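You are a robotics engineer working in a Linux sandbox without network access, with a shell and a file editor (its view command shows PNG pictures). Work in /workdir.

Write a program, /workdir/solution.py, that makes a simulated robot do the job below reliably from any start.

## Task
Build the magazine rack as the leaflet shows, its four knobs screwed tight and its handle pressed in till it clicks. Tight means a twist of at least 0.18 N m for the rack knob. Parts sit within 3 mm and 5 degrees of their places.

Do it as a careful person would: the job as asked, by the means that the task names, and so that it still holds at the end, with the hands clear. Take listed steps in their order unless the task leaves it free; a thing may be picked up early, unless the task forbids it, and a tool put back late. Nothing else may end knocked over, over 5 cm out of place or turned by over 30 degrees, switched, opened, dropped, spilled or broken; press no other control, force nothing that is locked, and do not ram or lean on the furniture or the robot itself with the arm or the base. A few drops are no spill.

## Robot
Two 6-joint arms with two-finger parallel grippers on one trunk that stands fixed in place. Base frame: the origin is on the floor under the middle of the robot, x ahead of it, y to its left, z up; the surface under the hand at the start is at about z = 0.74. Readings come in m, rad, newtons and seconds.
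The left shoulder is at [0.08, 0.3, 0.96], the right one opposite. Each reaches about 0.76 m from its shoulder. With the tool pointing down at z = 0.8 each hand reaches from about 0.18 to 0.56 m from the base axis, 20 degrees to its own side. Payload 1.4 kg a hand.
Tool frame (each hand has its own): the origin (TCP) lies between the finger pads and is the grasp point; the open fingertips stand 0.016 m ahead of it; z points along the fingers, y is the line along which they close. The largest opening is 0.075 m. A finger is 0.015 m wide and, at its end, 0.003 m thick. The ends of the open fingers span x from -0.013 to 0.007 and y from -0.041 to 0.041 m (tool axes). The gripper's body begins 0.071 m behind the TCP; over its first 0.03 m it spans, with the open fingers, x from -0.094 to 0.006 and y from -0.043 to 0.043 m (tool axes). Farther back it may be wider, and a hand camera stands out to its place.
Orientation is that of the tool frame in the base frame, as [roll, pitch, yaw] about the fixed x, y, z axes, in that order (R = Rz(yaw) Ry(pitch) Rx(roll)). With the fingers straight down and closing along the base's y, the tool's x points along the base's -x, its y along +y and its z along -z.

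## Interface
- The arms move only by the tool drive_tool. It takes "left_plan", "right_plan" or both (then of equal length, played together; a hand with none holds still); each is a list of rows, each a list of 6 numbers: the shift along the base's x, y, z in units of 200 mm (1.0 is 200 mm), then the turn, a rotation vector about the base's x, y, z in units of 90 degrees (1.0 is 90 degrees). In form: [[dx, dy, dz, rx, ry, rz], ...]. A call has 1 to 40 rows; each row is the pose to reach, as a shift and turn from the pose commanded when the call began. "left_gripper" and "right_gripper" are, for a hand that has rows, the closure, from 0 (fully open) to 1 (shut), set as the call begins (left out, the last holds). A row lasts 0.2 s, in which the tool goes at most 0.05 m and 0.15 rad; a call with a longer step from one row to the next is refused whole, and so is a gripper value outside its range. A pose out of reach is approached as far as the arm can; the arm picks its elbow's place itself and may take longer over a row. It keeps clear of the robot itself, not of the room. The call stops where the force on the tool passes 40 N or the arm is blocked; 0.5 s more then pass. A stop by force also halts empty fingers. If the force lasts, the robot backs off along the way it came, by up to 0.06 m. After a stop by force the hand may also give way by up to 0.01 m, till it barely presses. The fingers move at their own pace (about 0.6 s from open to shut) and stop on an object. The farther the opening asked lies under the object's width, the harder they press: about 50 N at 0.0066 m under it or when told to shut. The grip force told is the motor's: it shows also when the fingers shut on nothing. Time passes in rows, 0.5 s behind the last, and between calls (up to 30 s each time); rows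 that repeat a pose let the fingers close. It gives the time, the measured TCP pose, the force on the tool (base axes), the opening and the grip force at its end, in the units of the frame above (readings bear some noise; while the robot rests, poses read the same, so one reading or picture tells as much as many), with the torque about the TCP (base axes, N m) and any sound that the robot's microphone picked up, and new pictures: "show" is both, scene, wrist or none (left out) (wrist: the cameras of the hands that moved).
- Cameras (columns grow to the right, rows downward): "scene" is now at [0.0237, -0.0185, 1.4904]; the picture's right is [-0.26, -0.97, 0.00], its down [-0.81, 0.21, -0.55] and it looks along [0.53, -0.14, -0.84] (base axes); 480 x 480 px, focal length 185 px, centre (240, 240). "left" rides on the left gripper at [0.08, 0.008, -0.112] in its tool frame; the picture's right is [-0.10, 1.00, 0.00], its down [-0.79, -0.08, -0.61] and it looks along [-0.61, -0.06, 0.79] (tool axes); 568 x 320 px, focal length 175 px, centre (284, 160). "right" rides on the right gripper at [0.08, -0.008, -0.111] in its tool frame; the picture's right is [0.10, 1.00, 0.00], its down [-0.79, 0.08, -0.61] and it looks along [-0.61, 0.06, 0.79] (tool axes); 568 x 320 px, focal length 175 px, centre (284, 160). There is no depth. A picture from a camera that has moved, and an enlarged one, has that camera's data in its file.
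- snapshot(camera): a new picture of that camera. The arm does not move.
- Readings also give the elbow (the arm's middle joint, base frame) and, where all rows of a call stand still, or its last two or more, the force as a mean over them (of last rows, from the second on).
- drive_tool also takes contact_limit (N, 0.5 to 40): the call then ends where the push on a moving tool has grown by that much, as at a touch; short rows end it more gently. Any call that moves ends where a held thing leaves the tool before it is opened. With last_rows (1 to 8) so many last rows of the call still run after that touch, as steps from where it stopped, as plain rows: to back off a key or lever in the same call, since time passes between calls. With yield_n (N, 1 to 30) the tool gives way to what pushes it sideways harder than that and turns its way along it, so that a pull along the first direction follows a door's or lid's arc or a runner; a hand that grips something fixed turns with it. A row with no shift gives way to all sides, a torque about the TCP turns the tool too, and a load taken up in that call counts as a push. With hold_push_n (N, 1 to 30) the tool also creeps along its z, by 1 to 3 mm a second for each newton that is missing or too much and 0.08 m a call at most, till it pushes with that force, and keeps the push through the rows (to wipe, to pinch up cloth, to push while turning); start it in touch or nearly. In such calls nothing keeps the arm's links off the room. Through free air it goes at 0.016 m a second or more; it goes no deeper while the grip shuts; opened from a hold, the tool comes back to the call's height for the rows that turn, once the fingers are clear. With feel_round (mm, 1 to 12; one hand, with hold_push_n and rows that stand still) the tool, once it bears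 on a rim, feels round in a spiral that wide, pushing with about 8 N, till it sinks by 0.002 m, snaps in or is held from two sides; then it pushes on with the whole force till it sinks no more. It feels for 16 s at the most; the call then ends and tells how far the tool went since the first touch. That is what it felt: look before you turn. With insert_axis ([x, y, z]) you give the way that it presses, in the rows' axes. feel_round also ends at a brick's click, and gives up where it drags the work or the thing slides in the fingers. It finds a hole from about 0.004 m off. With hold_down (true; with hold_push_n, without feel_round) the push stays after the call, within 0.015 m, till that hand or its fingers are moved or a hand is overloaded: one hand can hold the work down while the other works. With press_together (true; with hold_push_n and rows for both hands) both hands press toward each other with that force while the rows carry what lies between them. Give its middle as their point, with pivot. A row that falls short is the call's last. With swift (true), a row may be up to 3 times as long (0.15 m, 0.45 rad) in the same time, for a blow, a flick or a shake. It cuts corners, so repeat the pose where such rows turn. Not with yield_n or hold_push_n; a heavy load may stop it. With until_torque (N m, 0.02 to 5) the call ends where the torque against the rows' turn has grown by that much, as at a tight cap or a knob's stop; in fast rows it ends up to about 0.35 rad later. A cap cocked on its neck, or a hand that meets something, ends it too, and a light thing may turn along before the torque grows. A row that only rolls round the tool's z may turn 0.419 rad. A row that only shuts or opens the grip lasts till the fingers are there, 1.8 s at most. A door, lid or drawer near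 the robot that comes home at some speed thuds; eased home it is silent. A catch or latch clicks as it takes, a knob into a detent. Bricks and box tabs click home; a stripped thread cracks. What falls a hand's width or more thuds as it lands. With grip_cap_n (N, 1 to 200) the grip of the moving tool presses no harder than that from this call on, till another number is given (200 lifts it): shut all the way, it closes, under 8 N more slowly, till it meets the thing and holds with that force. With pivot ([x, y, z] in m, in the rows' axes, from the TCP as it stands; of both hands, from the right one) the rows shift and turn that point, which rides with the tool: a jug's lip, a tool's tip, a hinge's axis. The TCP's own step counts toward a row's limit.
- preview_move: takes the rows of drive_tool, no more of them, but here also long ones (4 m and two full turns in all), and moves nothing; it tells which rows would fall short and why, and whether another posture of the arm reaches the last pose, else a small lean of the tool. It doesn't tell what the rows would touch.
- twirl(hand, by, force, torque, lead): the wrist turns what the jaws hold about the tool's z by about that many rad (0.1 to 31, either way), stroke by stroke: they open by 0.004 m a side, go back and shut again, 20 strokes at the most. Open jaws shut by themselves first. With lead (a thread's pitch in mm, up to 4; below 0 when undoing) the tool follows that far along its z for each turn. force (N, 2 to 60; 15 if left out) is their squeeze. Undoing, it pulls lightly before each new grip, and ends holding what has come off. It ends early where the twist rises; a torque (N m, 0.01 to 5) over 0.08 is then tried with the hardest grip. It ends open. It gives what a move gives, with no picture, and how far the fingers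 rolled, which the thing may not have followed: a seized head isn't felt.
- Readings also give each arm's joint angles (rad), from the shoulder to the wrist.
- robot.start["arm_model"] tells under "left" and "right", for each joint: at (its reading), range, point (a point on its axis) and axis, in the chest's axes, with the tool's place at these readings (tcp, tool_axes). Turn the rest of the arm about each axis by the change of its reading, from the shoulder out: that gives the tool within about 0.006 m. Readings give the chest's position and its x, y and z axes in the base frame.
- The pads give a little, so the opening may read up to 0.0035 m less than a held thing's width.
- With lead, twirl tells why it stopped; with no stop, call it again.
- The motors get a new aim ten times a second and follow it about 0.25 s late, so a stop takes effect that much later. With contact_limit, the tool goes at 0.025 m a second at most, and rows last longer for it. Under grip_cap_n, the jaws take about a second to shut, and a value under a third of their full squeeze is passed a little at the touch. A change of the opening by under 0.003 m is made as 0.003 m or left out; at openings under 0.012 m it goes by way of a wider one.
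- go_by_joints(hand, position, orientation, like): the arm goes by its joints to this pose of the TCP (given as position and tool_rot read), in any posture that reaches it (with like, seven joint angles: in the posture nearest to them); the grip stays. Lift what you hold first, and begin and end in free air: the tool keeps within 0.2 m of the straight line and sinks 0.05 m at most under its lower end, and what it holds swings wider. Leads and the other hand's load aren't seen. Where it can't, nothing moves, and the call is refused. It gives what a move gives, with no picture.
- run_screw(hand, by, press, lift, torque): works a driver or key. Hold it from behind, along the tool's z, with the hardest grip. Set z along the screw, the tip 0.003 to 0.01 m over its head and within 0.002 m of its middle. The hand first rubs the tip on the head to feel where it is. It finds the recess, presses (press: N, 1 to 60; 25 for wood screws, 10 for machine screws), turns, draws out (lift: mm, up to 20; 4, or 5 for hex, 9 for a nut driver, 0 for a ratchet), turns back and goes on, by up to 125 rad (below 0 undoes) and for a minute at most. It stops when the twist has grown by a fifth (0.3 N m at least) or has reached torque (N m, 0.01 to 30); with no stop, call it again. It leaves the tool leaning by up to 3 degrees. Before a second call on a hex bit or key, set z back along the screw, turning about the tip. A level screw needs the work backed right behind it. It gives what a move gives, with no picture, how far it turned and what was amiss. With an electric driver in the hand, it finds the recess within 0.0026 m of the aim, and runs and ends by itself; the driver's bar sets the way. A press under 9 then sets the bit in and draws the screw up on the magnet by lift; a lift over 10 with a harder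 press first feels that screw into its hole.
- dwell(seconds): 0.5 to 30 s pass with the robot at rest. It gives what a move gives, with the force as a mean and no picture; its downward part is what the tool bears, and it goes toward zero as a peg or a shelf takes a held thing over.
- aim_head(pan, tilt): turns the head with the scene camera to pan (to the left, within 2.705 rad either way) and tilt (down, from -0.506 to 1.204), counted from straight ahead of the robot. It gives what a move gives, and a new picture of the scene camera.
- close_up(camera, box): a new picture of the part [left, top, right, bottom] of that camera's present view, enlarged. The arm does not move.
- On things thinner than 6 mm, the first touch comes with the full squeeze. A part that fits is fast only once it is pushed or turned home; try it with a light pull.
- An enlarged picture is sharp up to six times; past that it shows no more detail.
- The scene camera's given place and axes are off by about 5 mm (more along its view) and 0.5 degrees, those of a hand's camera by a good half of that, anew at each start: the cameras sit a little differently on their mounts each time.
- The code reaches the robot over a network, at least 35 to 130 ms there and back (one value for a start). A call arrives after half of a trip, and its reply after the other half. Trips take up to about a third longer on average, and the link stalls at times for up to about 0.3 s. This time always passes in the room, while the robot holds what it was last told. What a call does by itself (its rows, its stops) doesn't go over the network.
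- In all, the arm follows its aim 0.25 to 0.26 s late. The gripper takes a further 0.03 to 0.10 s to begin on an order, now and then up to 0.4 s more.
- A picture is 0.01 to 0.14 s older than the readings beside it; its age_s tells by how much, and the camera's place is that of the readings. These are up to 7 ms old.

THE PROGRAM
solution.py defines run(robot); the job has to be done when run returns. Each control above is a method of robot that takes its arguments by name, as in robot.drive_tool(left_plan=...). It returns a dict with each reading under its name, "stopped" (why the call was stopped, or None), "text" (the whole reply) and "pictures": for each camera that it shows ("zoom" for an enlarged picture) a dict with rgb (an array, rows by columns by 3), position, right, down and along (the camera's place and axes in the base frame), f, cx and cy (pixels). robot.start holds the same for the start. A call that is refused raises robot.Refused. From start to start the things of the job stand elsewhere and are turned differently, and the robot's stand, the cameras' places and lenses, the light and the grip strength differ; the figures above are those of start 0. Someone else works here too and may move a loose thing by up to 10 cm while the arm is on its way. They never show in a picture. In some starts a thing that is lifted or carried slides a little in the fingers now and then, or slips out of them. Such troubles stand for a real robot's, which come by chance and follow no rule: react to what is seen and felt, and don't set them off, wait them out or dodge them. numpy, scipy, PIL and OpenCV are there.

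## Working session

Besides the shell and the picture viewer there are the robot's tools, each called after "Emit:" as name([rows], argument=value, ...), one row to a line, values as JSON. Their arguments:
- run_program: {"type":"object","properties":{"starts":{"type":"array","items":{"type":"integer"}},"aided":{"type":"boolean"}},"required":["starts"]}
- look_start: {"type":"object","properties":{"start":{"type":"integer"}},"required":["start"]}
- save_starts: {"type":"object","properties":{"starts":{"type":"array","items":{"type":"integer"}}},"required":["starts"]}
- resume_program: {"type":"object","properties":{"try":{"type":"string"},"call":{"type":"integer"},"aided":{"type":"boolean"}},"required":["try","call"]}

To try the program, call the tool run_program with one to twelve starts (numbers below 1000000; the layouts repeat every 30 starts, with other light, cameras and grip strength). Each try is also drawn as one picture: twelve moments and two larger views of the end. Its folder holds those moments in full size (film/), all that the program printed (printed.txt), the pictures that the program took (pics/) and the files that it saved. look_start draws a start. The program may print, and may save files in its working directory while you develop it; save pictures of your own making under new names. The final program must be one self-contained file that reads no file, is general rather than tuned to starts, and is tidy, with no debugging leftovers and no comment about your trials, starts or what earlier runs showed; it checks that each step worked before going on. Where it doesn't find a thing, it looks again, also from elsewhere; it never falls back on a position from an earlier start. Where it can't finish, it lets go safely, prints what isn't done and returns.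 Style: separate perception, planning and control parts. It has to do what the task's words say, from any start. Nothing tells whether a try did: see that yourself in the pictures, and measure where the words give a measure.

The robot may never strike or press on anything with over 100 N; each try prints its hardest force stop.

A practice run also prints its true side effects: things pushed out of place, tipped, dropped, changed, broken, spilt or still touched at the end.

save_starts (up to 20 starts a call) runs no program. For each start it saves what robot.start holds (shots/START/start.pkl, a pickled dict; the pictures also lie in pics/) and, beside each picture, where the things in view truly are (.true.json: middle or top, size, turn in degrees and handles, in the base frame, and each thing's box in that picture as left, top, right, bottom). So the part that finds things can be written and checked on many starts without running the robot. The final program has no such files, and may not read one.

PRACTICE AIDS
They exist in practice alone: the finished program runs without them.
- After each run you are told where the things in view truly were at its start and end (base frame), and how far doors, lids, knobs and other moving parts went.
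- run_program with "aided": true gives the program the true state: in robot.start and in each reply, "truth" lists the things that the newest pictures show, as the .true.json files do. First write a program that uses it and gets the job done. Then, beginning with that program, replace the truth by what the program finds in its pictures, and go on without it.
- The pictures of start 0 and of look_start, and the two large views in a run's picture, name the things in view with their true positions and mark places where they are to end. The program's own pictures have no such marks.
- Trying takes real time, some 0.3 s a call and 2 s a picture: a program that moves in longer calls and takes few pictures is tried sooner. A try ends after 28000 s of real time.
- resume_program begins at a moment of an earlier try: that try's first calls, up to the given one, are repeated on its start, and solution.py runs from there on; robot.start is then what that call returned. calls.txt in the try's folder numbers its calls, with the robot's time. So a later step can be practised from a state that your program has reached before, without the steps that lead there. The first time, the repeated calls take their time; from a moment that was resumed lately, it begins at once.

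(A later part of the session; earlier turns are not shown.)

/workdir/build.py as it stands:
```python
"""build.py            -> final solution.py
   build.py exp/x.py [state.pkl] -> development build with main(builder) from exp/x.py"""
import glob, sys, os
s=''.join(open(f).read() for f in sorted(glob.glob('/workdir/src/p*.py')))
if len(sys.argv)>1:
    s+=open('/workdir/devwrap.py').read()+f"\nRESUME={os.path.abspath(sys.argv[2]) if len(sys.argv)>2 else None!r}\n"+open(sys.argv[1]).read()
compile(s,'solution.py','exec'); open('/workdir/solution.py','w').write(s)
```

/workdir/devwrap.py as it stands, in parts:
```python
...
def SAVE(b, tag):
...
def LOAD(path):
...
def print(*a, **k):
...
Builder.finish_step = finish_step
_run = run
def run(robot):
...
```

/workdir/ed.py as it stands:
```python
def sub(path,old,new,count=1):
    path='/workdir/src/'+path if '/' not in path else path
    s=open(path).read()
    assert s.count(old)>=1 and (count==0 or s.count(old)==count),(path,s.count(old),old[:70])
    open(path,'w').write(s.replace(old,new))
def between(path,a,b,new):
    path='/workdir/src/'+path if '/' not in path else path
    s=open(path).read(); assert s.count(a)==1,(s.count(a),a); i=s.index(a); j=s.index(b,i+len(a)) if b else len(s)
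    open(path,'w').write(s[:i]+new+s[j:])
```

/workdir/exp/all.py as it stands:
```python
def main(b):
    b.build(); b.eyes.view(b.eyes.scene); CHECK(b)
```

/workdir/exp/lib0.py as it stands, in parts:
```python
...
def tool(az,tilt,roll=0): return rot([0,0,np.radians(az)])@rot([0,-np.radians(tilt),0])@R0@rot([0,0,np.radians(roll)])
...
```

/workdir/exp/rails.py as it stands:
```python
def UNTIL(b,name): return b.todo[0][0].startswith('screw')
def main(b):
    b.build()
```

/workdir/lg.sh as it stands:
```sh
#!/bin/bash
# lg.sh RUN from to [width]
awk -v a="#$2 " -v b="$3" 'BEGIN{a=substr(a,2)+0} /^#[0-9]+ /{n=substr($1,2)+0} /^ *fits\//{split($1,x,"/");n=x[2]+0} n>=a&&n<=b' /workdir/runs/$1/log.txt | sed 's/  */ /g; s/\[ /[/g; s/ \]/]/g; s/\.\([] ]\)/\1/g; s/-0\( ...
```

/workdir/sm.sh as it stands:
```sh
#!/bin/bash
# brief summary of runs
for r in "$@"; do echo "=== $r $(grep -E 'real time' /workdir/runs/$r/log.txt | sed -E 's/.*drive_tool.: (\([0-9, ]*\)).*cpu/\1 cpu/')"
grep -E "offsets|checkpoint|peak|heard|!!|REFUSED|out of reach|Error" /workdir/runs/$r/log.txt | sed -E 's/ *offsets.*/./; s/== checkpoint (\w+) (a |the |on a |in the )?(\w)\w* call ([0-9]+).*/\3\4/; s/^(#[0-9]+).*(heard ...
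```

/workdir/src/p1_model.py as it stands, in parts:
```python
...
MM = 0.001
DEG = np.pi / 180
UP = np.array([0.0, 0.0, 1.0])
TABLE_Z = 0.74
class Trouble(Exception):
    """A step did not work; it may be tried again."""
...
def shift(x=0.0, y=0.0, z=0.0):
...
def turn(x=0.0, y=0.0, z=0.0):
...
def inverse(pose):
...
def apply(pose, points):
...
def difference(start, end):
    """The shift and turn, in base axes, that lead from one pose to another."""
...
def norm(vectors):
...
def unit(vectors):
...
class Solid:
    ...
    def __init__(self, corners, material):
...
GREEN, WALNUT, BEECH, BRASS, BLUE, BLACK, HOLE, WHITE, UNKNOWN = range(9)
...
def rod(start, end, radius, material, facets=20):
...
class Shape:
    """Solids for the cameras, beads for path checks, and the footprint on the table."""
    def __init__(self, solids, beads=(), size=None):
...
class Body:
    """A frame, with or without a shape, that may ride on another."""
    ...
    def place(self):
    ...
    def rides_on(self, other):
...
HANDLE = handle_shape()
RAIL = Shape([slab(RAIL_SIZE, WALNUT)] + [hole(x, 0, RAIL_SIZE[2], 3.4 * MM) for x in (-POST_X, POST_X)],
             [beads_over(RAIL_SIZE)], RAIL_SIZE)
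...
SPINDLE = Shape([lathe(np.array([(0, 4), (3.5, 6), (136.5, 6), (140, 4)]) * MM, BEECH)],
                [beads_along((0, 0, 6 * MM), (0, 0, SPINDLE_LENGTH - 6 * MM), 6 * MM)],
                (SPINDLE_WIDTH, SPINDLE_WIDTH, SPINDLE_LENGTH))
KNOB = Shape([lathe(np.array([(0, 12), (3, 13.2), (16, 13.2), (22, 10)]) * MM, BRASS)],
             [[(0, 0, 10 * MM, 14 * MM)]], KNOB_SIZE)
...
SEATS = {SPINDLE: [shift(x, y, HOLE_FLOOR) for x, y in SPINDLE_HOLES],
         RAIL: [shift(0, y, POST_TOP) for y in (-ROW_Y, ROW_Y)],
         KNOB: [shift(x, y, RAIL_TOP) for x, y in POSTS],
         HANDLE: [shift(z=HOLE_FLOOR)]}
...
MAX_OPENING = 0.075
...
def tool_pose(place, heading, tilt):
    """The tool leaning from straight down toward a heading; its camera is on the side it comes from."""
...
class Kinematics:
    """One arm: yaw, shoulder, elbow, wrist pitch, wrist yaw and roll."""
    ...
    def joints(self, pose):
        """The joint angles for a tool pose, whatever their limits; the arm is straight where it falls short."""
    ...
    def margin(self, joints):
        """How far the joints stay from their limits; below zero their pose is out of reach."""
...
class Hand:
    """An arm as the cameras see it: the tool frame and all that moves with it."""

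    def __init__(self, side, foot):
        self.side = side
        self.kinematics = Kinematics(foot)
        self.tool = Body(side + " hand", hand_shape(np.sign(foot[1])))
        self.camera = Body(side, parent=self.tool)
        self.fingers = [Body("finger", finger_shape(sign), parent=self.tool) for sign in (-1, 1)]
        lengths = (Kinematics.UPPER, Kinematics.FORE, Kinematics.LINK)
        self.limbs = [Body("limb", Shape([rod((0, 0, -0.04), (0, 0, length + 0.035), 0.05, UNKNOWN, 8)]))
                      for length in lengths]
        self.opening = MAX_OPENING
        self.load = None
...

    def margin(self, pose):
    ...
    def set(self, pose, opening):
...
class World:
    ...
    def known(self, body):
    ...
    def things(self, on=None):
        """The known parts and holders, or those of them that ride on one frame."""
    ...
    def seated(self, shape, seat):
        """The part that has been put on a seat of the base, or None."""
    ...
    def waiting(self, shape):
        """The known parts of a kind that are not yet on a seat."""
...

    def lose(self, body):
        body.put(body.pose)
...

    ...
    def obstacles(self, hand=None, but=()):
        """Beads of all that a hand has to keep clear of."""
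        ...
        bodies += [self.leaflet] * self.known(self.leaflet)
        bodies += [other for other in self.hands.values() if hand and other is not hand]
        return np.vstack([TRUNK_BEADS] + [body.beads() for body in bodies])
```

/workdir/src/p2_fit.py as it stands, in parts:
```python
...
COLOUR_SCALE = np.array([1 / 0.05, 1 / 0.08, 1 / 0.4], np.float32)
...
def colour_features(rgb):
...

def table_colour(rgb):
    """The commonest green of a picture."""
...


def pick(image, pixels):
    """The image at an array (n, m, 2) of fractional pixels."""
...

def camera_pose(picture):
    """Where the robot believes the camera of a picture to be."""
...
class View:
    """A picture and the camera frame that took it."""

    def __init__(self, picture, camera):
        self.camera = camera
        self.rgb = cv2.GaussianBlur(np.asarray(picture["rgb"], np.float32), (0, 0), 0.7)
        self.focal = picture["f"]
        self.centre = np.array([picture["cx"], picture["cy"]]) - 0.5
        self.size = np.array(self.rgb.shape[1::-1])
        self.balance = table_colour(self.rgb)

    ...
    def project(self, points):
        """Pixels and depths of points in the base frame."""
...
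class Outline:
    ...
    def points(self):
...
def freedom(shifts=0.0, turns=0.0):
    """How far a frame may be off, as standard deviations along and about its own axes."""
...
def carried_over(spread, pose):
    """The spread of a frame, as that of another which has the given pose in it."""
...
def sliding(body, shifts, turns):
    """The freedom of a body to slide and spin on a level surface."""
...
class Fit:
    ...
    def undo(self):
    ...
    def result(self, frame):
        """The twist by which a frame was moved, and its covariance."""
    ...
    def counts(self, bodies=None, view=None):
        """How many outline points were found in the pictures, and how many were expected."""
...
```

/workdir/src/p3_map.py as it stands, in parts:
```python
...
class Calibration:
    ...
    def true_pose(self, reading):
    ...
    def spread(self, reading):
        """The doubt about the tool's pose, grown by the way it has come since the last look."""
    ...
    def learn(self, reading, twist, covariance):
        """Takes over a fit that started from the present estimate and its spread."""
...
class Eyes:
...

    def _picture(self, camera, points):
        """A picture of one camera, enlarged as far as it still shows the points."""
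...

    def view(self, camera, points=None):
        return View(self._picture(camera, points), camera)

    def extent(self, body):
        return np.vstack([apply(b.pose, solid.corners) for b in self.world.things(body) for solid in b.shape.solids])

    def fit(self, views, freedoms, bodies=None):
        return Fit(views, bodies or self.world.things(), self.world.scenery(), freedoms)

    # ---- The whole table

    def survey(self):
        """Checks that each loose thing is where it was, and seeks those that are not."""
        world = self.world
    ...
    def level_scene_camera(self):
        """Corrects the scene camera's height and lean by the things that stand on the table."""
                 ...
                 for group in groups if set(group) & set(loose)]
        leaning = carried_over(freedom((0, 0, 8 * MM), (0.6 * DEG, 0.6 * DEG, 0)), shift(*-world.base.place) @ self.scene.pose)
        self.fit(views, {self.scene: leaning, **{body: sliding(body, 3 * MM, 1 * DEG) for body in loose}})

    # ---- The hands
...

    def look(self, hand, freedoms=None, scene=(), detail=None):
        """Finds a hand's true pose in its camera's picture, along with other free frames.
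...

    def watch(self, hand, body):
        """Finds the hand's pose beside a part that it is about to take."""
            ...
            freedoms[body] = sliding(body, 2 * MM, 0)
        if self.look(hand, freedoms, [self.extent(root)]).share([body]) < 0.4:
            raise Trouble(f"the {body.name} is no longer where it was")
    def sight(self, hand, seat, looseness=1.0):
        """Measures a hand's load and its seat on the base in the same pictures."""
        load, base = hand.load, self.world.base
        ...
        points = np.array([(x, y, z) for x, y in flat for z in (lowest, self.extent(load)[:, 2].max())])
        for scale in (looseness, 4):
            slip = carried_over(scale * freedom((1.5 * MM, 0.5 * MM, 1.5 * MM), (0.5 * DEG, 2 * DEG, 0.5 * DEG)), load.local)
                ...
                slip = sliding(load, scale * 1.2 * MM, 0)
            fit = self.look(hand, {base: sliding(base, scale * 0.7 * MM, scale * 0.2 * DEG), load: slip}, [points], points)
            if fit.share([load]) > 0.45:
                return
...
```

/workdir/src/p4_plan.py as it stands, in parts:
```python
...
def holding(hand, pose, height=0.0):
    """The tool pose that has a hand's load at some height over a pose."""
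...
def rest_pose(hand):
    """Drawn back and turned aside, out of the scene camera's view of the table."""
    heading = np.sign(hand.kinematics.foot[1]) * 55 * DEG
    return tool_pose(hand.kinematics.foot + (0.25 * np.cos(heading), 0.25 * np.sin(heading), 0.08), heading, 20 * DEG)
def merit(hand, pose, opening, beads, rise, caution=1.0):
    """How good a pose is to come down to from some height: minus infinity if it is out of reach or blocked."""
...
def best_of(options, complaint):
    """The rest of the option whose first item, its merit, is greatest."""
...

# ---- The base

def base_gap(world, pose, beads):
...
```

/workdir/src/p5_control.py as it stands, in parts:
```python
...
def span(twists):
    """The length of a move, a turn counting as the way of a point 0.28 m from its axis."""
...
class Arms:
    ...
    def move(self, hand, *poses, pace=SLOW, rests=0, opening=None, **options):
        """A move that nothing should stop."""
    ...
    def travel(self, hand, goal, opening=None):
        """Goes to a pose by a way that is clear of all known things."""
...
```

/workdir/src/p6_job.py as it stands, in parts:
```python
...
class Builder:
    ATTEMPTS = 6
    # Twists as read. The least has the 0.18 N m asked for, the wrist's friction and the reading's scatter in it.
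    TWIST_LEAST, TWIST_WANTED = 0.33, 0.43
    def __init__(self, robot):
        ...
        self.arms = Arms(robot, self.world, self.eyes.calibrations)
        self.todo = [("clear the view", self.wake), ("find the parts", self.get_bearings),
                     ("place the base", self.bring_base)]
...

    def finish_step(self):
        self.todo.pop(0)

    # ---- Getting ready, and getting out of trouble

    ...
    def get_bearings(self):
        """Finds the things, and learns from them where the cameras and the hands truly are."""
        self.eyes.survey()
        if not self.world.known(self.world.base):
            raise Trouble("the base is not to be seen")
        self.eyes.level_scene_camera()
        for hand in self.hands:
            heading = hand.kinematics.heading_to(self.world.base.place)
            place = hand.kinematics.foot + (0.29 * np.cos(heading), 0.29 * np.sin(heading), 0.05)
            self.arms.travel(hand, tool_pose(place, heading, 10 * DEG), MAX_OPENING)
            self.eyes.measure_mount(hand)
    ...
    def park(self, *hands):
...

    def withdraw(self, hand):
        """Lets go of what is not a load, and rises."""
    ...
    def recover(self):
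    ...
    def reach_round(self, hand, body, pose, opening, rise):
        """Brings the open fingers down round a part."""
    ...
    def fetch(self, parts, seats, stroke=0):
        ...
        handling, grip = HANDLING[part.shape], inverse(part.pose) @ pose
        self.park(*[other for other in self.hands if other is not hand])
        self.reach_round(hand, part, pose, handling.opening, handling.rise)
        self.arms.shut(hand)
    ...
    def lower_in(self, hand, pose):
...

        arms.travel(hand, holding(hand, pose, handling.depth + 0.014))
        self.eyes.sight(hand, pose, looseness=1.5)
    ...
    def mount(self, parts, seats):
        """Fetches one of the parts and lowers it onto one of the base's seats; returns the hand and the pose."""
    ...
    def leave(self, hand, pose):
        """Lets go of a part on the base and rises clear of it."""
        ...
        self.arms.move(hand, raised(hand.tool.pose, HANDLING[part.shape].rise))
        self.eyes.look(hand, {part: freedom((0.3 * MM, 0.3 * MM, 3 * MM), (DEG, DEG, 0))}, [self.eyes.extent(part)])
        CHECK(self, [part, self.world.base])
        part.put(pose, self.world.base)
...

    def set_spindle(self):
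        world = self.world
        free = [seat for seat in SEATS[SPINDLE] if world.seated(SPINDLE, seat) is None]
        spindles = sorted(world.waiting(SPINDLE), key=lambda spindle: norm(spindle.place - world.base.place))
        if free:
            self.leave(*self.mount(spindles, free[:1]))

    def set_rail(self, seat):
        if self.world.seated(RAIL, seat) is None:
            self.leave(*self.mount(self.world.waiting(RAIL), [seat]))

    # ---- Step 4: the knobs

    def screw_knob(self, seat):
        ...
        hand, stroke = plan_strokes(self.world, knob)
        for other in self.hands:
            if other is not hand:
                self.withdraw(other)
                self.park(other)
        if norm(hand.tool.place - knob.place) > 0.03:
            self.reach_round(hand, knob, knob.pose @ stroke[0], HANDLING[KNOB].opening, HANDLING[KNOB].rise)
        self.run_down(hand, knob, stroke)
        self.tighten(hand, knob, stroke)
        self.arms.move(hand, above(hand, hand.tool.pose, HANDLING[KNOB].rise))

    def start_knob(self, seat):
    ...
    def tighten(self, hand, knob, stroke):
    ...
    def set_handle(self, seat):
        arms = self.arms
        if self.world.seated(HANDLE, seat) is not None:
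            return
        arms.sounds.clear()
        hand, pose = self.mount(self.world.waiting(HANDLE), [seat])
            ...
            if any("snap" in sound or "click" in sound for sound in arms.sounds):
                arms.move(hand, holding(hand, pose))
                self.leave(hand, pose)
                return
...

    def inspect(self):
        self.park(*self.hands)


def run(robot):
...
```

```bash
cd /workdir && mkdir -p bak/02 && cp src/*.py bak/02/ && cat > /tmp/e.py <<'E'
from ed import *
# limbs
between('p1_model.py','        lengths = (Kinematics.UPPER','        self.opening = MAX_OPENING','''        self.limbs = [Body("limb", Shape([rod(start, end, radius, UNKNOWN, 8)])) for start, end, radius in self.LIMBS]
        self.outward = np.sign(foot[1])
''')
sub('p1_model.py','''all that moves with it."""

''','''all that moves with it."""

    LIMBS = [((0, 0, -0.04), (0, 0, 0.30), 0.04), ((-0.055, 0, 0), (-0.005, 0, 0.27), 0.036), ((0, 0, -0.04), (0, 0, 0.11), 0.045)]

''')
sub('p1_model.py','''    def lose(self, body):''','''    def free_seats(self, shape):
        return [seat for seat in SEATS[shape] if self.seated(shape, seat) is None]

    def partner(self, hand):
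        return next(other for other in self.hands.values() if other is not hand)

    def lose(self, body):''')
sub('p1_model.py','''        bodies += [other for other in self.hands.values() if hand and other is not hand]
''','''        bodies += [self.partner(hand)] if hand else []
''')
# balance
between('p2_fit.py','def table_colour(rgb):','def pick(','''def table_colour(rgb, usual=None):
    """The commonest green of a picture, or the usual one if it has hardly any."""
    features = colour_features(rgb[::4, ::4]).reshape(-1, 3)
    if usual is not None and (norm(features[:, :2] - usual[:2]) < 1.2).mean() < 0.05:
        return usual
    red, blue = (features[:, :2] / COLOUR_SCALE[:2]).T
    greenness = np.minimum(-red, -blue)
    greens = features[greenness >= min(0.65 * np.percentile(greenness, 97), greenness.max())]
    return np.median(greens, 0)


''')
sub('p2_fit.py','def __init__(self, picture, camera):','def __init__(self, picture, camera, usual_balance=None):')
sub('p2_fit.py','table_colour(self.rgb)','table_colour(self.rgb, usual_balance)')
sub('p2_fit.py','''        self.focal = picture["f"]
''','''        self.reading, self.focal = camera_pose(picture), picture["f"]
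''')
between('p3_map.py','    def _picture(self, camera, points):','    def extent(','''    def view(self, camera, points=None):
        """A new picture of one camera, enlarged as far as it still shows the points."""
        frame = self.frames[camera.name]
        pixels = np.array([(0, 0), frame.size]) if points is None else frame.project(points)[0].clip(0, frame.size)
        share = max((np.ptp(pixels, axis=0) / frame.size).max() + 0.03, 1 / self.MAX_ZOOM)
        if share > 0.9:
            return View(self.robot.snapshot(camera=camera.name)["pictures"][camera.name], camera, frame.balance)
        size = np.ceil(frame.size * share)
        corner = np.clip((pixels.min(0) + pixels.max(0) - size) / 2, 0, frame.size - size).round()
        box = [int(v) for v in (*corner, *(corner + size))]
        return View(self.robot.close_up(camera=camera.name, box=box)["pictures"]["zoom"], camera, frame.balance)

''')
sub('p3_map.py','''        leaning = carried_over(freedom((0, 0, 8 * MM), (0.6 * DEG, 0.6 * DEG, 0)), shift(*-world.base.place) @ self.scene.pose)
        self.fit(views, {self.scene: leaning, **{body: sliding(body, 3 * MM, 1 * DEG) for body in loose}})
''','''        if not views:
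            raise Trouble("none of the things is to be seen")
        leaning = carried_over(freedom((0, 0, 8 * MM), (0.6 * DEG, 0.6 * DEG, 0)), shift(*-loose[0].place) @ self.scene.pose)
        self.fit(views, {self.scene: leaning, **{body: sliding(body, 3 * MM, 1 * DEG) for body in loose}})
''')
between('p3_map.py','    def look(self, hand,','    def watch(','''    def look(self, hand, freedoms=None, details=()):
        """Finds a hand's true pose in its camera's picture, along with other free frames.

        Each of the details, a camera and some points, adds an enlarged picture.
        """
        views = [self.view(camera, points) for camera, points in (*details, (hand.camera, None))]
        readings = {other: view.reading @ inverse(self.mounts[other.side])
                    for view in views for other in self.world.hands.values() if view.camera is other.camera}
        spreads = {}
        for other, reading in readings.items():
            spreads[other.tool] = self.calibrations[other.side].spread(reading)
            other.set(self.calibrations[other.side].true_pose(reading), other.opening)
        fit = self.fit(views, {**spreads, **(freedoms or {})})
        standing = [body for body in self.world.things() if not body.rides_on(hand.tool)]
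        found, expected = fit.counts(standing, views[-1])
        if found < 0.4 * expected - 4:
            fit.undo()
            raise Trouble(f"the {hand.side} hand's camera does not show what it should")
        for other, reading in readings.items():
            self.calibrations[other.side].learn(reading, *fit.result(other.tool))
        return fit

''')
sub('p3_map.py','[self.extent(root)])','[(self.scene, self.extent(root))])')
sub('p3_map.py','''"""Measures a hand's load and its seat on the base in the same pictures."""''','''"""Measures a hand's load and its seat on the base, from the head and from both hands."""''')
sub('p3_map.py','''        for scale in (looseness, 4):''','''        cameras = [self.scene, self.world.partner(hand).camera] + [hand.camera] * (length == width)
        for scale in (looseness, 4):''')
sub('p3_map.py','''load: slip}, [points], points)''','''load: slip},
                            [(camera, points) for camera in cameras])''')
sub('p4_plan.py','heading = np.sign(hand.kinematics.foot[1]) * 55 * DEG','heading = hand.outward * 55 * DEG')
sub('p4_plan.py','''# ---- The base
''','''def plan_lookout(world, hand, target, aside):
    """A pose above all things from which a hand's camera sees a place from the side and, by choice, from beyond."""
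    beads, options = world.obstacles(), []
    for beyond, roll in itertools.product((0.12, 0.04, -0.04, -0.12), np.arange(-90, 91, 15) * DEG):
        eye = np.array([target[0] + beyond, target[1] + hand.outward * aside, TABLE_Z + 0.32])
        sight = unit(target - eye)
        facing = tool_pose((0, 0, 0), np.arctan2(sight[1], sight[0]), np.arccos(-sight[2]) - 14 * DEG)
        pose = shift(*eye) @ turn(*sight * roll) @ facing @ shift(*-hand.camera.local[:3, 3])
        options.append((merit(hand, pose, hand.opening, beads, 0) + 20 * beyond - abs(roll), pose))
    return best_of(options, f"the {hand.side} hand has no place to look from")[0]


# ---- The base
''')
f='p6_job.py'
between(f,'        self.todo = [("clear the view"','    # ---- Getting ready','''        self.preparations = [("clear the view", self.wake), ("find the parts", self.get_bearings),
                             ("place the base", self.bring_base)]
        self.fastened = []
        self.checked = False

    def open_steps(self):
        """The steps that are still to do, in the leaflet's order."""
        world = self.world
        steps = self.preparations + [("set a spindle", self.set_spindle)] * len(world.free_seats(SPINDLE))
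        steps += [("set a rail", self.set_rail, seat) for seat in world.free_seats(RAIL)]
        for name, step, shape in (("screw a knob tight", self.screw_knob, KNOB), ("press in the handle", self.set_handle, HANDLE)):
            steps += [(name, step, seat) for seat in SEATS[shape] if world.seated(shape, seat) not in self.fastened]
        return steps + [("check the rack", self.inspect)] * (not self.checked)

    def build(self):
        """Works through the steps, trying each again after a fresh look if it fails."""
        failures = 0
        for _ in range(self.MOST_STEPS):
            if not self.open_steps() or failures == self.ATTEMPTS:
                break
            name, step, *arguments = self.open_steps()[0]
            try:
                if failures:
                    self.recover()
                    name, step, *arguments = self.open_steps()[0]
                step(*arguments)
            except Trouble as trouble:
                print(f"Trouble while trying to {name}: {trouble}.")
                failures += 1
            else:
                self.preparations, failures = self.preparations[1:], 0
                STEP(self, name)

''')
sub(f,'    ATTEMPTS = 6\n','    ATTEMPTS, MOST_STEPS = 6, 60\n')
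sub(f,'''        self.eyes.survey()
        if not self.world.known(self.world.base):
            raise Trouble("the base is not to be seen")
        self.eyes.level_scene_camera()
''','''        self.eyes.survey()
        self.eyes.level_scene_camera()
        if self.world.missing:
            self.eyes.survey()
            self.eyes.level_scene_camera()
        if self.world.missing:
            raise Trouble(f"the {self.world.missing[0].name} is not to be seen")
''')
sub(f,'''        self.park(*[other for other in self.hands if other is not hand])
        self.reach_round(hand, part''','''        self.make_way(self.world.partner(hand), part.pose, *seats)
        self.reach_round(hand, part''')
sub(f,'''    def withdraw(self, hand):''','''    def make_way(self, hand, *poses):
        """Parks a hand unless it is well to its own side of where the other one is to work."""
        if min(hand.outward * (hand.tool.place[1] - pose[1, 3]) for pose in poses) < 0.2:
            self.park(hand)

    def post(self, hand, pose):
        """Has a hand look at a pose on the base from the side."""
        middle = self.world.base.place + 0.1 * UP
        lookout = plan_lookout(self.world, hand, middle, max(0.45, hand.outward * (pose[1, 3] - middle[1]) + 0.36))
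        if span(difference(hand.tool.pose, lookout)) > 0.03:
            self.arms.travel(hand, lookout, MAX_OPENING)
            self.eyes.look(hand)

    def withdraw(self, hand):''')
sub(f,'''        arms.travel(hand, holding(hand, pose, handling.depth + 0.014))''','''        self.post(self.world.partner(hand), pose)
        arms.travel(hand, holding(hand, pose, handling.depth + 0.014))''')
sub(f,'''[self.eyes.extent(part)])''','''
                       [(camera, self.eyes.extent(part)) for camera in (self.eyes.scene, self.world.partner(hand).camera)])''')
sub(f,'(DEG, DEG, 0))}, \n','(DEG, DEG, 0))},\n')
between(f,'    def set_spindle(self):','    # ---- Step 4','''    def set_spindle(self):
        world = self.world
        spindles = sorted(world.waiting(SPINDLE), key=lambda spindle: norm(spindle.place - world.base.place))
        self.leave(*self.mount(spindles, world.free_seats(SPINDLE)[:1]))

    def set_rail(self, seat):
        self.leave(*self.mount(self.world.waiting(RAIL), [seat]))

''')
sub(f,'''        for other in self.hands:
            if other is not hand:
                self.withdraw(other)
                self.park(other)
        if norm(hand.tool.place - knob.place) > 0.03:
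''','''        if norm(hand.tool.place - knob.place) > 0.03:
            self.withdraw(self.world.partner(hand))
            self.make_way(self.world.partner(hand), knob.pose)
''')
sub(f,'''        self.tighten(hand, knob, stroke)
''','''        self.tighten(hand, knob, stroke)
        self.fastened.append(knob)
''')
sub(f,'''        if self.world.seated(HANDLE, seat) is not None:
            return
''','')
sub(f,'''                arms.move(hand, holding(hand, pose))
''','''                self.fastened.append(hand.load)
                arms.move(hand, holding(hand, pose))
''')
sub(f,'''    def inspect(self):
        self.park(*self.hands)
''','''    def inspect(self):
        self.park(*self.hands)
        self.checked = True
''')
between('/workdir/devwrap.py','def finish_step(self):','_run = run','''def STEP(self, name):
    SAVE(self, name)
    if UNTIL and UNTIL(self, name): raise KeyboardInterrupt
''')
E
./py /tmp/e.py; sed -i 's/b.todo\[0\]/b.open_steps()[0]/' exp/rails.py; sed -i 's/\\w\* call/.* call/' sm.sh; sed -i 's/(\\w+) (a |the /(\\w+) (a |the /' sm.sh; cat sm.sh | tail -1; cat > /tmp/a.py <<'E'
from dev import *
b=LOAD('runs/017_start7/state_373.pkl'); w=b.world
for h in b.hands:
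    h.outward=np.sign(h.kinematics.foot[1])
    for x,y in ((0.33,0),(0.42,0.05),(0.5,-0.1)):
        t=time.time(); p=plan_lookout(w,h,np.array([x,y,.84]),.45); print(h.side,x,y,p[:3,3],(p@h.camera.local)[:3,3],h.kinematics.joints(p).round(2),round(time.time()-t,2))
E
./py /tmp/a.py; ./py build.py exp/all.py
```

```text
grep -E "offsets|checkpoint|peak|heard|!!|REFUSED|out of reach|Error" /workdir/runs/$r/log.txt | sed -E 's/ *offsets.*/./; s/== checkpoint (\w+) (a |the |on a |in the )?(\w).* call ([0-9]+).*/\3\4/; s/^(#[0-9]+).*(heard[^|]*).*/<\1 \2>/; s/^(#[0-9]+).*out of reach.*/<\1 reach>/; s/ *peak /p/' | tr '\n' ' ' | sed 's/\. /./g'; echo; doneTraceback (most recent call last):
  File "/tmp/a.py", line 6, in <module>
    t=time.time(); p=plan_lookout(w,h,np.array([x,y,.84]),.45); print(h.side,x,y,p[:3,3],(p@h.camera.local)[:3,3],h.kinematics.joints(p).round(2),round(time.time()-t,2))
                     ~~~~~~~~~~~~^^^^^^^^^^^^^^^^^^^^^^^^^^^^^
  File "/workdir/src/p4_plan.py", line 176, in plan_lookout
    return best_of(options, f"the {hand.side} hand has no place to look from")[0]
           ~~~~~~~^^^^^^^^^^^^^^^^^^^^^^^^^^^^^^^^^^^^^^^^^^^^^^^^^^^^^^^^^^^^
  File "/workdir/src/p4_plan.py", line 163, in best_of
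    raise NoPlan(complaint)
dev.NoPlan: the left hand has no place to look from
```

```bash
cd /workdir && cat > /tmp/a.py <<'E'
from dev import *
b=LOAD('runs/017_start7/state_373.pkl'); w=b.world
hand=b.hands[0]; hand.outward=1
for tx in (0.33,0.45):
  target=np.array([tx,0,.84])
  for z in (1.06,1.0,0.95):
   for aside in (.45,.35):
    for beyond in (0.12,0.04,-0.04,-0.12):
      out=[]
      for roll in np.arange(-180,180,15)*DEG:
        eye = np.array([target[0] + beyond, target[1] + aside, z])
        sight = unit(target - eye)
        facing = tool_pose((0, 0, 0), np.arctan2(sight[1], sight[0]), np.arccos(-sight[2]) - 14 * DEG)
        pose = shift(*eye) @ turn(*sight * roll) @ facing @ shift(*-hand.camera.local[:3, 3])
        out.append((hand.margin(pose),round(roll/DEG),hand.kinematics.joints(pose).round(2)))
      m=max(out,key=lambda o:o[0]); print(tx,z,aside,beyond,round(m[0],2),m[1],m[2])
E
./py /tmp/a.py | head -48
```

```text
0.33 1.06 0.45 0.12 -0.39 90 [ 0.66  0.56  1.56  1.95 -0.81  1.95]
0.33 1.06 0.45 0.04 -0.22 105 [ 0.82  0.4   1.96  1.78 -0.83  1.65]
0.33 1.06 0.45 -0.04 -0.13 135 [ 0.99  0.49  2.14  1.69 -0.8   1.02]
0.33 1.06 0.45 -0.12 -0.08 150 [ 1.23  0.5   2.28  1.64 -0.7   0.68]
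0.33 1.06 0.35 0.12 -0.08 90 [ 0.41  0.33  1.83  1.64 -0.89  2.22]
0.33 1.06 0.35 0.04 0.13 120 [ 0.54  0.26  2.19  1.43 -0.98  1.68]
0.33 1.06 0.35 -0.04 0.24 15 [ 0.   -0.35  1.98  1.31 -0.76 -1.61]
0.33 1.06 0.35 -0.12 0.33 30 [-0.08 -0.85  2.26  1.2  -0.67 -1.43]
0.33 1.0 0.45 0.12 -0.32 75 [ 0.64  0.58  1.66  1.88 -0.83  2.21]
0.33 1.0 0.45 0.04 -0.12 105 [ 0.82  0.59  2.03  1.68 -0.87  1.56]
0.33 1.0 0.45 -0.04 0.02 120 [ 1.02  0.58  2.28  1.54 -0.83  1.22]
0.33 1.0 0.45 -0.12 0.11 135 [ 1.3   0.66  2.4   1.45 -0.69  0.87]
0.33 1.0 0.35 0.12 -0.01 90 [ 0.41  0.48  1.92  1.57 -0.96  2.11]
0.33 1.0 0.35 0.04 0.25 120 [ 0.51  0.5   2.25  1.31 -1.07  1.56]
0.33 1.0 0.35 -0.04 0.33 0 [ 0.08 -0.19  2.05  1.23 -0.9  -1.51]
0.33 1.0 0.35 -0.12 0.35 -15 [ 0.17 -0.36  2.18  1.21 -0.92 -1.13]
0.33 0.95 0.45 0.12 -0.29 75 [ 0.64  0.73  1.69  1.84 -0.86  2.12]
0.33 0.95 0.45 0.04 -0.06 90 [ 0.81  0.63  2.1   1.62 -0.89  1.81]
0.33 0.95 0.45 -0.04 0.12 105 [ 1.04  0.66  2.35  1.44 -0.84  1.45]
0.33 0.95 0.45 -0.12 0.24 120 [ 1.38  0.8   2.47  1.31 -0.66  1.09]
0.33 0.95 0.35 0.12 0.0 90 [ 0.41  0.67  1.94  1.56 -1.02  1.98]
0.33 0.95 0.35 0.04 0.29 105 [ 0.49  0.57  2.35  1.21 -1.14  1.79]
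0.33 0.95 0.35 -0.04 0.34 0 [ 0.15 -0.13  2.19  1.14 -1.02 -1.64]
0.33 0.95 0.35 -0.12 0.33 -30 [ 0.28 -0.12  2.24  1.18 -1.07 -1.18]
0.45 1.06 0.45 0.12 -0.59 75 [ 0.47  0.92  0.76  2.15 -0.91  2.47]
0.45 1.06 0.45 0.04 -0.18 90 [ 0.56  0.54  1.53  1.74 -1.    2.27]
0.45 1.06 0.45 -0.04 0.02 105 [ 0.69  0.35  1.95  1.54 -1.07  2.01]
0.45 1.06 0.45 -0.12 0.08 105 [ 0.85  0.09  2.28  1.48 -1.08  2.  ]
0.45 1.06 0.35 0.12 -0.24 90 [ 0.29  0.73  1.19  1.75 -0.96  2.38]
0.45 1.06 0.35 0.04 0.17 120 [ 0.36  0.54  1.72  1.37 -1.09  1.97]
0.45 1.06 0.35 -0.04 0.35 150 [ 0.43  0.49  1.99  1.14 -1.18  1.53]
0.45 1.06 0.35 -0.12 0.47 15 [-0.02 -0.21  1.9   1.05 -0.71 -1.3 ]
0.45 1.0 0.45 0.12 -0.53 75 [ 0.47  0.99  0.92  2.09 -0.97  2.37]
0.45 1.0 0.45 0.04 -0.13 90 [ 0.56  0.68  1.61  1.69 -1.06  2.15]
0.45 1.0 0.45 -0.04 0.09 105 [ 0.68  0.54  2.02  1.47 -1.14  1.87]
0.45 1.0 0.45 -0.12 0.22 105 [ 0.84  0.33  2.37  1.34 -1.15  1.87]
0.45 1.0 0.35 0.12 -0.16 90 [ 0.29  0.84  1.27  1.72 -1.04  2.27]
0.45 1.0 0.35 0.04 0.25 120 [ 0.34  0.72  1.77  1.31 -1.2   1.85]
0.45 1.0 0.35 -0.04 0.35 0 [ 0.05  0.26  1.59  1.21 -0.9  -1.47]
0.45 1.0 0.35 -0.12 0.5 -15 [ 0.1   0.08  1.82  1.05 -0.91 -1.02]
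0.45 0.95 0.45 0.12 -0.55 75 [ 0.48  1.1   0.95  2.11 -1.01  2.25]
0.45 0.95 0.45 0.04 -0.15 90 [ 0.56  0.83  1.62  1.71 -1.11  2.01]
0.45 0.95 0.45 -0.04 0.08 105 [ 0.67  0.75  2.01  1.48 -1.19  1.71]
0.45 0.95 0.45 -0.12 0.28 105 [ 0.83  0.6   2.37  1.28 -1.21  1.71]
0.45 0.95 0.35 0.12 -0.22 90 [ 0.29  0.99  1.27  1.78 -1.11  2.12]
0.45 0.95 0.35 0.04 0.16 120 [ 0.32  0.92  1.72  1.4  -1.29  1.65]
0.45 0.95 0.35 -0.04 0.44 0 [ 0.1   0.3   1.73  1.09 -1.02 -1.54]
0.45 0.95 0.35 -0.12 0.46 -30 [ 0.18  0.27  1.82  1.03 -1.07 -0.97]
```

```bash
cd /workdir && cat > /tmp/e.py <<'E'
from ed import *
between('p4_plan.py','def plan_lookout(','# ---- The base\n','''def plan_lookout(world, hand, target, aside):
    """A pose above all things from which a hand's camera sees a place from the side and, by choice, from beyond."""
    beads, options = world.obstacles(), []
    for beyond, skew, roll in itertools.product(np.arange(0.12, -0.2, -0.06), (0, 20, 35), range(-30, 61, 15)):
        eye = np.array([target[0] + beyond, target[1] + hand.outward * aside, TABLE_Z + 0.33])
        sight = unit(target - eye)
        past_fingers = turn(z=hand.outward * roll * DEG) @ turn(x=-hand.outward * skew * DEG) @ turn(y=(14 + skew / 2) * DEG)
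        pose = tool_pose(eye, np.arctan2(sight[1], sight[0]), np.arccos(-sight[2])) @ past_fingers
        pose = pose @ shift(*-hand.camera.local[:3, 3])
        options.append((merit(hand, pose, hand.opening, beads, 0) + 20 * beyond - abs(roll) / 60, pose))
    return best_of(options, f"the {hand.side} hand has no place to look from")[0]


''')
sub('p6_job.py','self.arms.travel(hand, lookout, MAX_OPENING)','self.arms.travel(hand, lookout)')
sub('p6_job.py','max(0.45, hand.outward * (pose[1, 3] - middle[1]) + 0.36)','max(0.42, hand.outward * (pose[1, 3] - middle[1]) + 0.33)')
E
./py /tmp/e.py; cat > /tmp/a.py <<'E'
from dev import *
b=LOAD('runs/017_start7/state_373.pkl'); w=b.world
for h in b.hands:
    h.outward=np.sign(h.kinematics.foot[1])
    for x,y in ((0.33,0),(0.33,0.1),(0.42,0.05),(0.5,-0.1)):
        t=time.time(); p=plan_lookout(w,h,np.array([x,y,.84]),.42); c=p@h.camera.local; d=apply(inverse(c),(x,y,.84)); print(h.side,x,y,p[:3,3].round(2),c[:3,3].round(2),h.kinematics.joints(p).round(2),(d[:2]/d[2]*175+(284,160)).round(),round(time.time()-t,2))
E
./py /tmp/a.py
```

```text
left 0.33 0 [0.49 0.3  1.03] [0.45 0.42 1.07] [ 0.12  0.3   1.37  1.11 -0.56 -1.39] [176. 150.] 0.2
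left 0.33 0.1 [0.49 0.4  1.03] [0.45 0.52 1.07] [ 0.37  0.46  1.13  1.35 -0.64 -1.68] [176. 150.] 0.11
left 0.42 0.05 [0.57 0.34 1.04] [0.54 0.47 1.07] [ 0.24  0.58  0.97  1.15 -0.76 -1.62] [176. 150.] 0.17
left 0.5 -0.1 [0.64 0.19 1.06] [0.62 0.32 1.07] [-0.06  0.63  1.01  0.67 -0.72 -1.36] [176. 150.] 0.25
right 0.33 0 [ 0.49 -0.3   1.03] [ 0.45 -0.42  1.07] [-0.13  0.29  1.38  1.11  0.57  1.4 ] [393. 150.] 0.19
right 0.33 0.1 [ 0.49 -0.2   1.03] [ 0.45 -0.32  1.07] [0.14 0.25 1.44 0.94 0.45 1.12] [393. 150.] 0.25
right 0.42 0.05 [ 0.57 -0.24  1.04] [ 0.54 -0.37  1.07] [-0.02  0.45  1.2   0.89  0.65  1.37] [393. 150.] 0.14
right 0.5 -0.1 [ 0.6  -0.39  1.05] [ 0.56 -0.52  1.07] [-0.36  0.58  1.06  0.91  0.9   1.69] [393. 150.] 0.08
```

```bash
cd /workdir && cat > exp/sp1.py <<'E'
def UNTIL(b,name): return len(b.world.free_seats(SPINDLE))<=6
def main(b):
    b.build()
E
./py build.py exp/sp1.py
```

```text
(no output)
```

Emit:
run_program(starts=[3], aided=true)

```text
start 3: the program ran to its end; ended at 222 s after 165 calls; force stops 0; side effects: none; picture: runs/018_start3/film.png
truly, at the start (base frame, m): magazine rack base middle [0.509, -0.018, 0.823], turned 96.0 degrees; spindle middle [0.465, 0.395, 0.817], turned -65.0 degrees; spindle middle [0.485, 0.351, 0.817], turned -65.0 degrees; spindle middle [0.506, 0.308, 0.817], turned -65.0 degrees; spindle middle [0.527, 0.265, 0.817], turned -65.0 degrees; spindle middle [0.519, 0.421, 0.817], turned -65.0 degrees; spindle middle [0.54, 0.377, 0.817], turned -65.0 degrees; spindle middle [0.56, 0.334, 0.817], turned -65.0 degrees; spindle middle [0.581, 0.291, 0.817], turned -65.0 degrees; rack rail middle [0.495, -0.215, 0.75], turned 0.0 degrees; rack rail middle [0.501, -0.314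, 0.75], turned 2.0 degrees; rack knob middle [0.461, 0.183, 0.751], turned -155.0 degrees; rack knob middle [0.321, 0.181, 0.751], turned 29.0 degrees; rack knob middle [0.365, 0.043, 0.751], turned 81.0 degrees; rack knob middle [0.378, -0.058, 0.751], turned -60.0 degrees; rack handle middle [0.436, -0.385, 0.861], turned 2.0 degrees
truly, at the end (base frame, m): magazine rack base middle [0.374, -0.006, 0.823], turned 91.0 degrees; spindle middle [0.465, 0.395, 0.817], turned -65.0 degrees; spindle middle [0.485, 0.351, 0.817], turned -65.0 degrees; spindle middle [0.433, -0.032, 0.818], turned -44.0 degrees; spindle middle [0.434, -0.086, 0.818], turned -74.0 degrees; spindle middle [0.519, 0.421, 0.817], turned -65.0 degrees; spindle middle [0.56, 0.334, 0.817], turned -65.0 degrees; spindle middle [0.581, 0.291, 0.817], turned -65.0 degrees; rack rail middle [0.495, -0.215, 0.75], turned 0.0 degrees; rack rail middle [0.501, -0.314, 0.75], turned 2.0 degrees; rack knob middle [0.461, 0.183, 0.751], turned -155.0 degrees; rack knob middle [0.321, 0.181, 0.751], turned 29.0 degrees; rack knob middle [0.359, -0.47, 0.751], turned -24.0 degrees; rack knob middle [0.431, -0.472, 0.751], turned -119.0 degrees; rack handle middle [0.436, -0.385, 0.861], turned 2.0 degrees; handle holder middle [0.436, -0.385, 0.763], turned 2.0 degrees
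```

```bash
cd /workdir; ./sm.sh 018_start3; ./lg.sh 018_start3 112 140 230 | grep -v truth.base | cut -c1-230
```

```text
=== 018_start3 (78, 219) cpu 51 sim 222.1
v4 p29 b101 ..s135 ..s165 
#112 175s {left_gripper: 1.0} L 3r [0 0 0 0 0 0] p[527.7 265.9 859.4] F[-3.1 -0.6 1.1] T[0.0, 0.05, -0.01] w10.6 g60 
#113 177s L 5r [0.2 0.1 49.6 0 0 -0.1] p[528.8 265 907.7] F[-0.6 -0.6 -2.3] T[-0.04, -0.05, -0.06] w10.6 g60 
#114 182s R 21r [332.9 217.3 -15.5 -15.2 -23.9 129.2] p[540.3 -292.4 1022.1] F[-6.1 1 -2.9] T[0.01, -0.02, -0.06] w39.5 g0 
 fits/115 0.1s [(263, 314)] right hand[-0.7 1.7 -1.1 -0.1 -0.2 0.1](0, 0)
#116 186s L 13r [-97 -354.1 -18.7 -0.6 0.6 -9.4] p[430.6 -87.8 890.4] F[-4.3 3.4 -0.4] T[-0.01, -0.03, -0.07] w10.6 g60 
 fits/120 0.7s [(355, 364), (389, 431), (313, 322), (255, 273)] right hand[0 -0.8 0.5 -0.1 0 0](0, 0) left hand[3.7 -0.7 2.2 0.1 0.4 0.2](77, 87) base[0 -0.1 0 0 0 0](827, 862) spindle[0.6 -0.4 0.4 -0.1 0 0](77, 87)
#121 188s L 2r [2 -1.5 -6.5 -0.3 -0.2 0.3] p[432.5 -88.6 884.2] F[-6.3 6.6 -1.4] T[0.01, -0.03, -0.07] w10.6 g60 
 fits/125 0.7s [(381, 388), (350, 397), (278, 281), (257, 272)] right hand[-0.1 0.1 -0.1 0 0 0](0, 0) left hand[0.7 -0.5 0.3 0 0.1 0.1](82, 90) base[0 0 0 0 0 0](777, 809) spindle[0 0.1 -0.2 0.1 0 0](82, 90)
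 offsets [0 1.1 19.6] 0.2
 truth spindle at [433 -85 838] err [1 8.1 -0.4] yaw -74.5/-74.0 tilt 0.2/0
#126 191s {contact_limit: 15} L 6r [0.9 -0.5 -22.3 -0.1 0.1 0.1] p[433.1 -90 863.3] F[1.6 -0.6 4.4] T[0.12, 0.12, -0.04] w10.6 g60 
 fits/130 0.7s [(366, 373), (286, 324), (243, 252), (272, 281)] right hand[-0.1 0 -0.6 0 0 0](0, 0) left hand[0.2 0.2 0.3 -0.1 0 0](71, 79) base[0 0 0 0 0 0](708, 736) spindle[-0.2 -0.1 -0.1 -0.2 0.2 0](71, 79)
 offsets [0.2 0.2 -0.8] 0.1
 truth spindle at [434 -86 818] err [0.5 8.2 -0.8] yaw -74.3/-74.0 tilt 0.1/0
#131 193s {left_gripper: 0.63} L 1r [0 0 0 0 0 0] p[433.2 -90 863.5] F[-2.1 1.6 0.6] T[0.06, 0.01, -0.03] w27.7 g0 
#132 194s L 5r [-0.5 0 51 0 0 -0.1] p[433.3 -90.6 911.8] F[-2.3 2.2 -2.5] T[-0.08, -0.04, -0.04] w27.7 g0 
 fits/135 0.4s [(364, 371), (320, 357), (234, 246)] right hand[0 0 -0.4 0 0 0](0, 0) left hand[1.4 0.6 1.1 -0.1 0.3 0](0, 0) spindle[0 0.3 -0.4 0 0 0](74, 77)
 truth spindle at [434 -86 818] err [0.5 8.1 -0.4] yaw -74.2/-74.0 tilt 0.0/0
== checkpoint set a spindle call 135 t=194
#136 201s L 16r [75.6 398.2 -0.7 7.9 6.4 24.7] p[511.3 307.5 913.6] F[5.3 1.1 0.5] T[0.03, -0.05, 0.06] w27.7 g0 
 fits/138 0.2s [(240, 247), (492, 531)] left hand[-0.1 1.1 -0.5 0 -0.2 -0.3](0, 0) spindle tray[0 -0.2 0 0 0 0](357, 363)
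#139 202s L 2r [-2.7 -0.3 -2.9 0.1 0.4 -0.6] p[506.5 307.7 909.7] F[4.4 0 0.7] T[0.02, 0.02, 0.05] w27.7 g0 
#140 204s L 5r [0.3 -0.1 -44.9 -0.1 -0.2 -0.2] p[507.8 307.4 866.6] F[0.2 -0.2 1.9] T[0.03, 0.07, 0.03] w27.7 g0 
```

```bash
cd /workdir && ./py -c "
import cv2
a=cv2.imread('runs/018_start3/fits/125.jpg')[:,:1572]; cv2.imwrite('pics/m.png',cv2.resize(a,None,fx=.75,fy=.75,interpolation=cv2.INTER_AREA))"
```

```text
(no output)
```

View /workdir/pics/m.png

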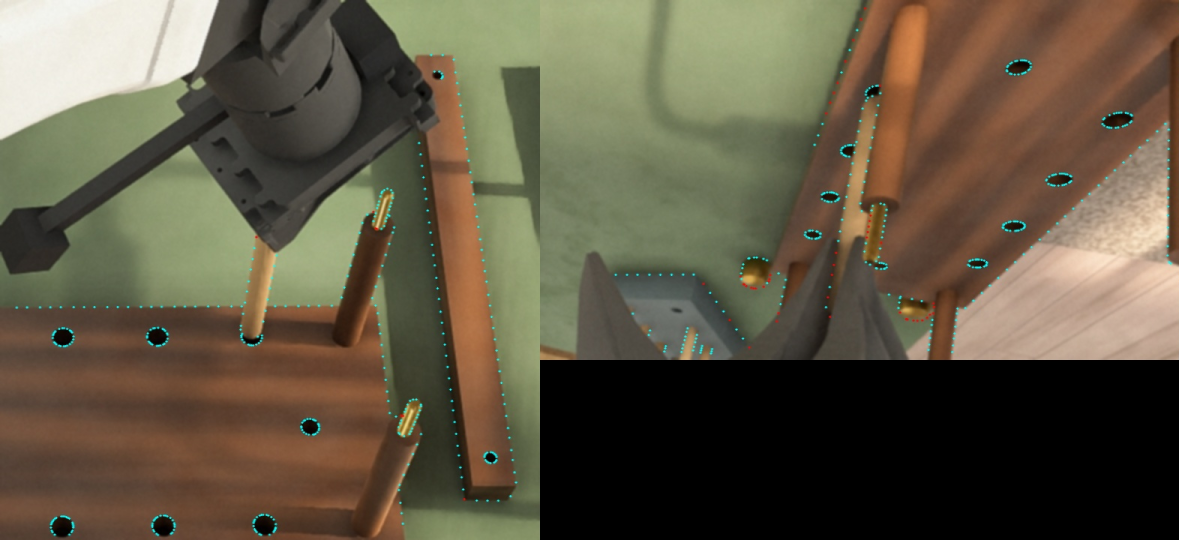

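```bash
cd /workdir && ./py build.py exp/all.py
```

```text
(no output)
```

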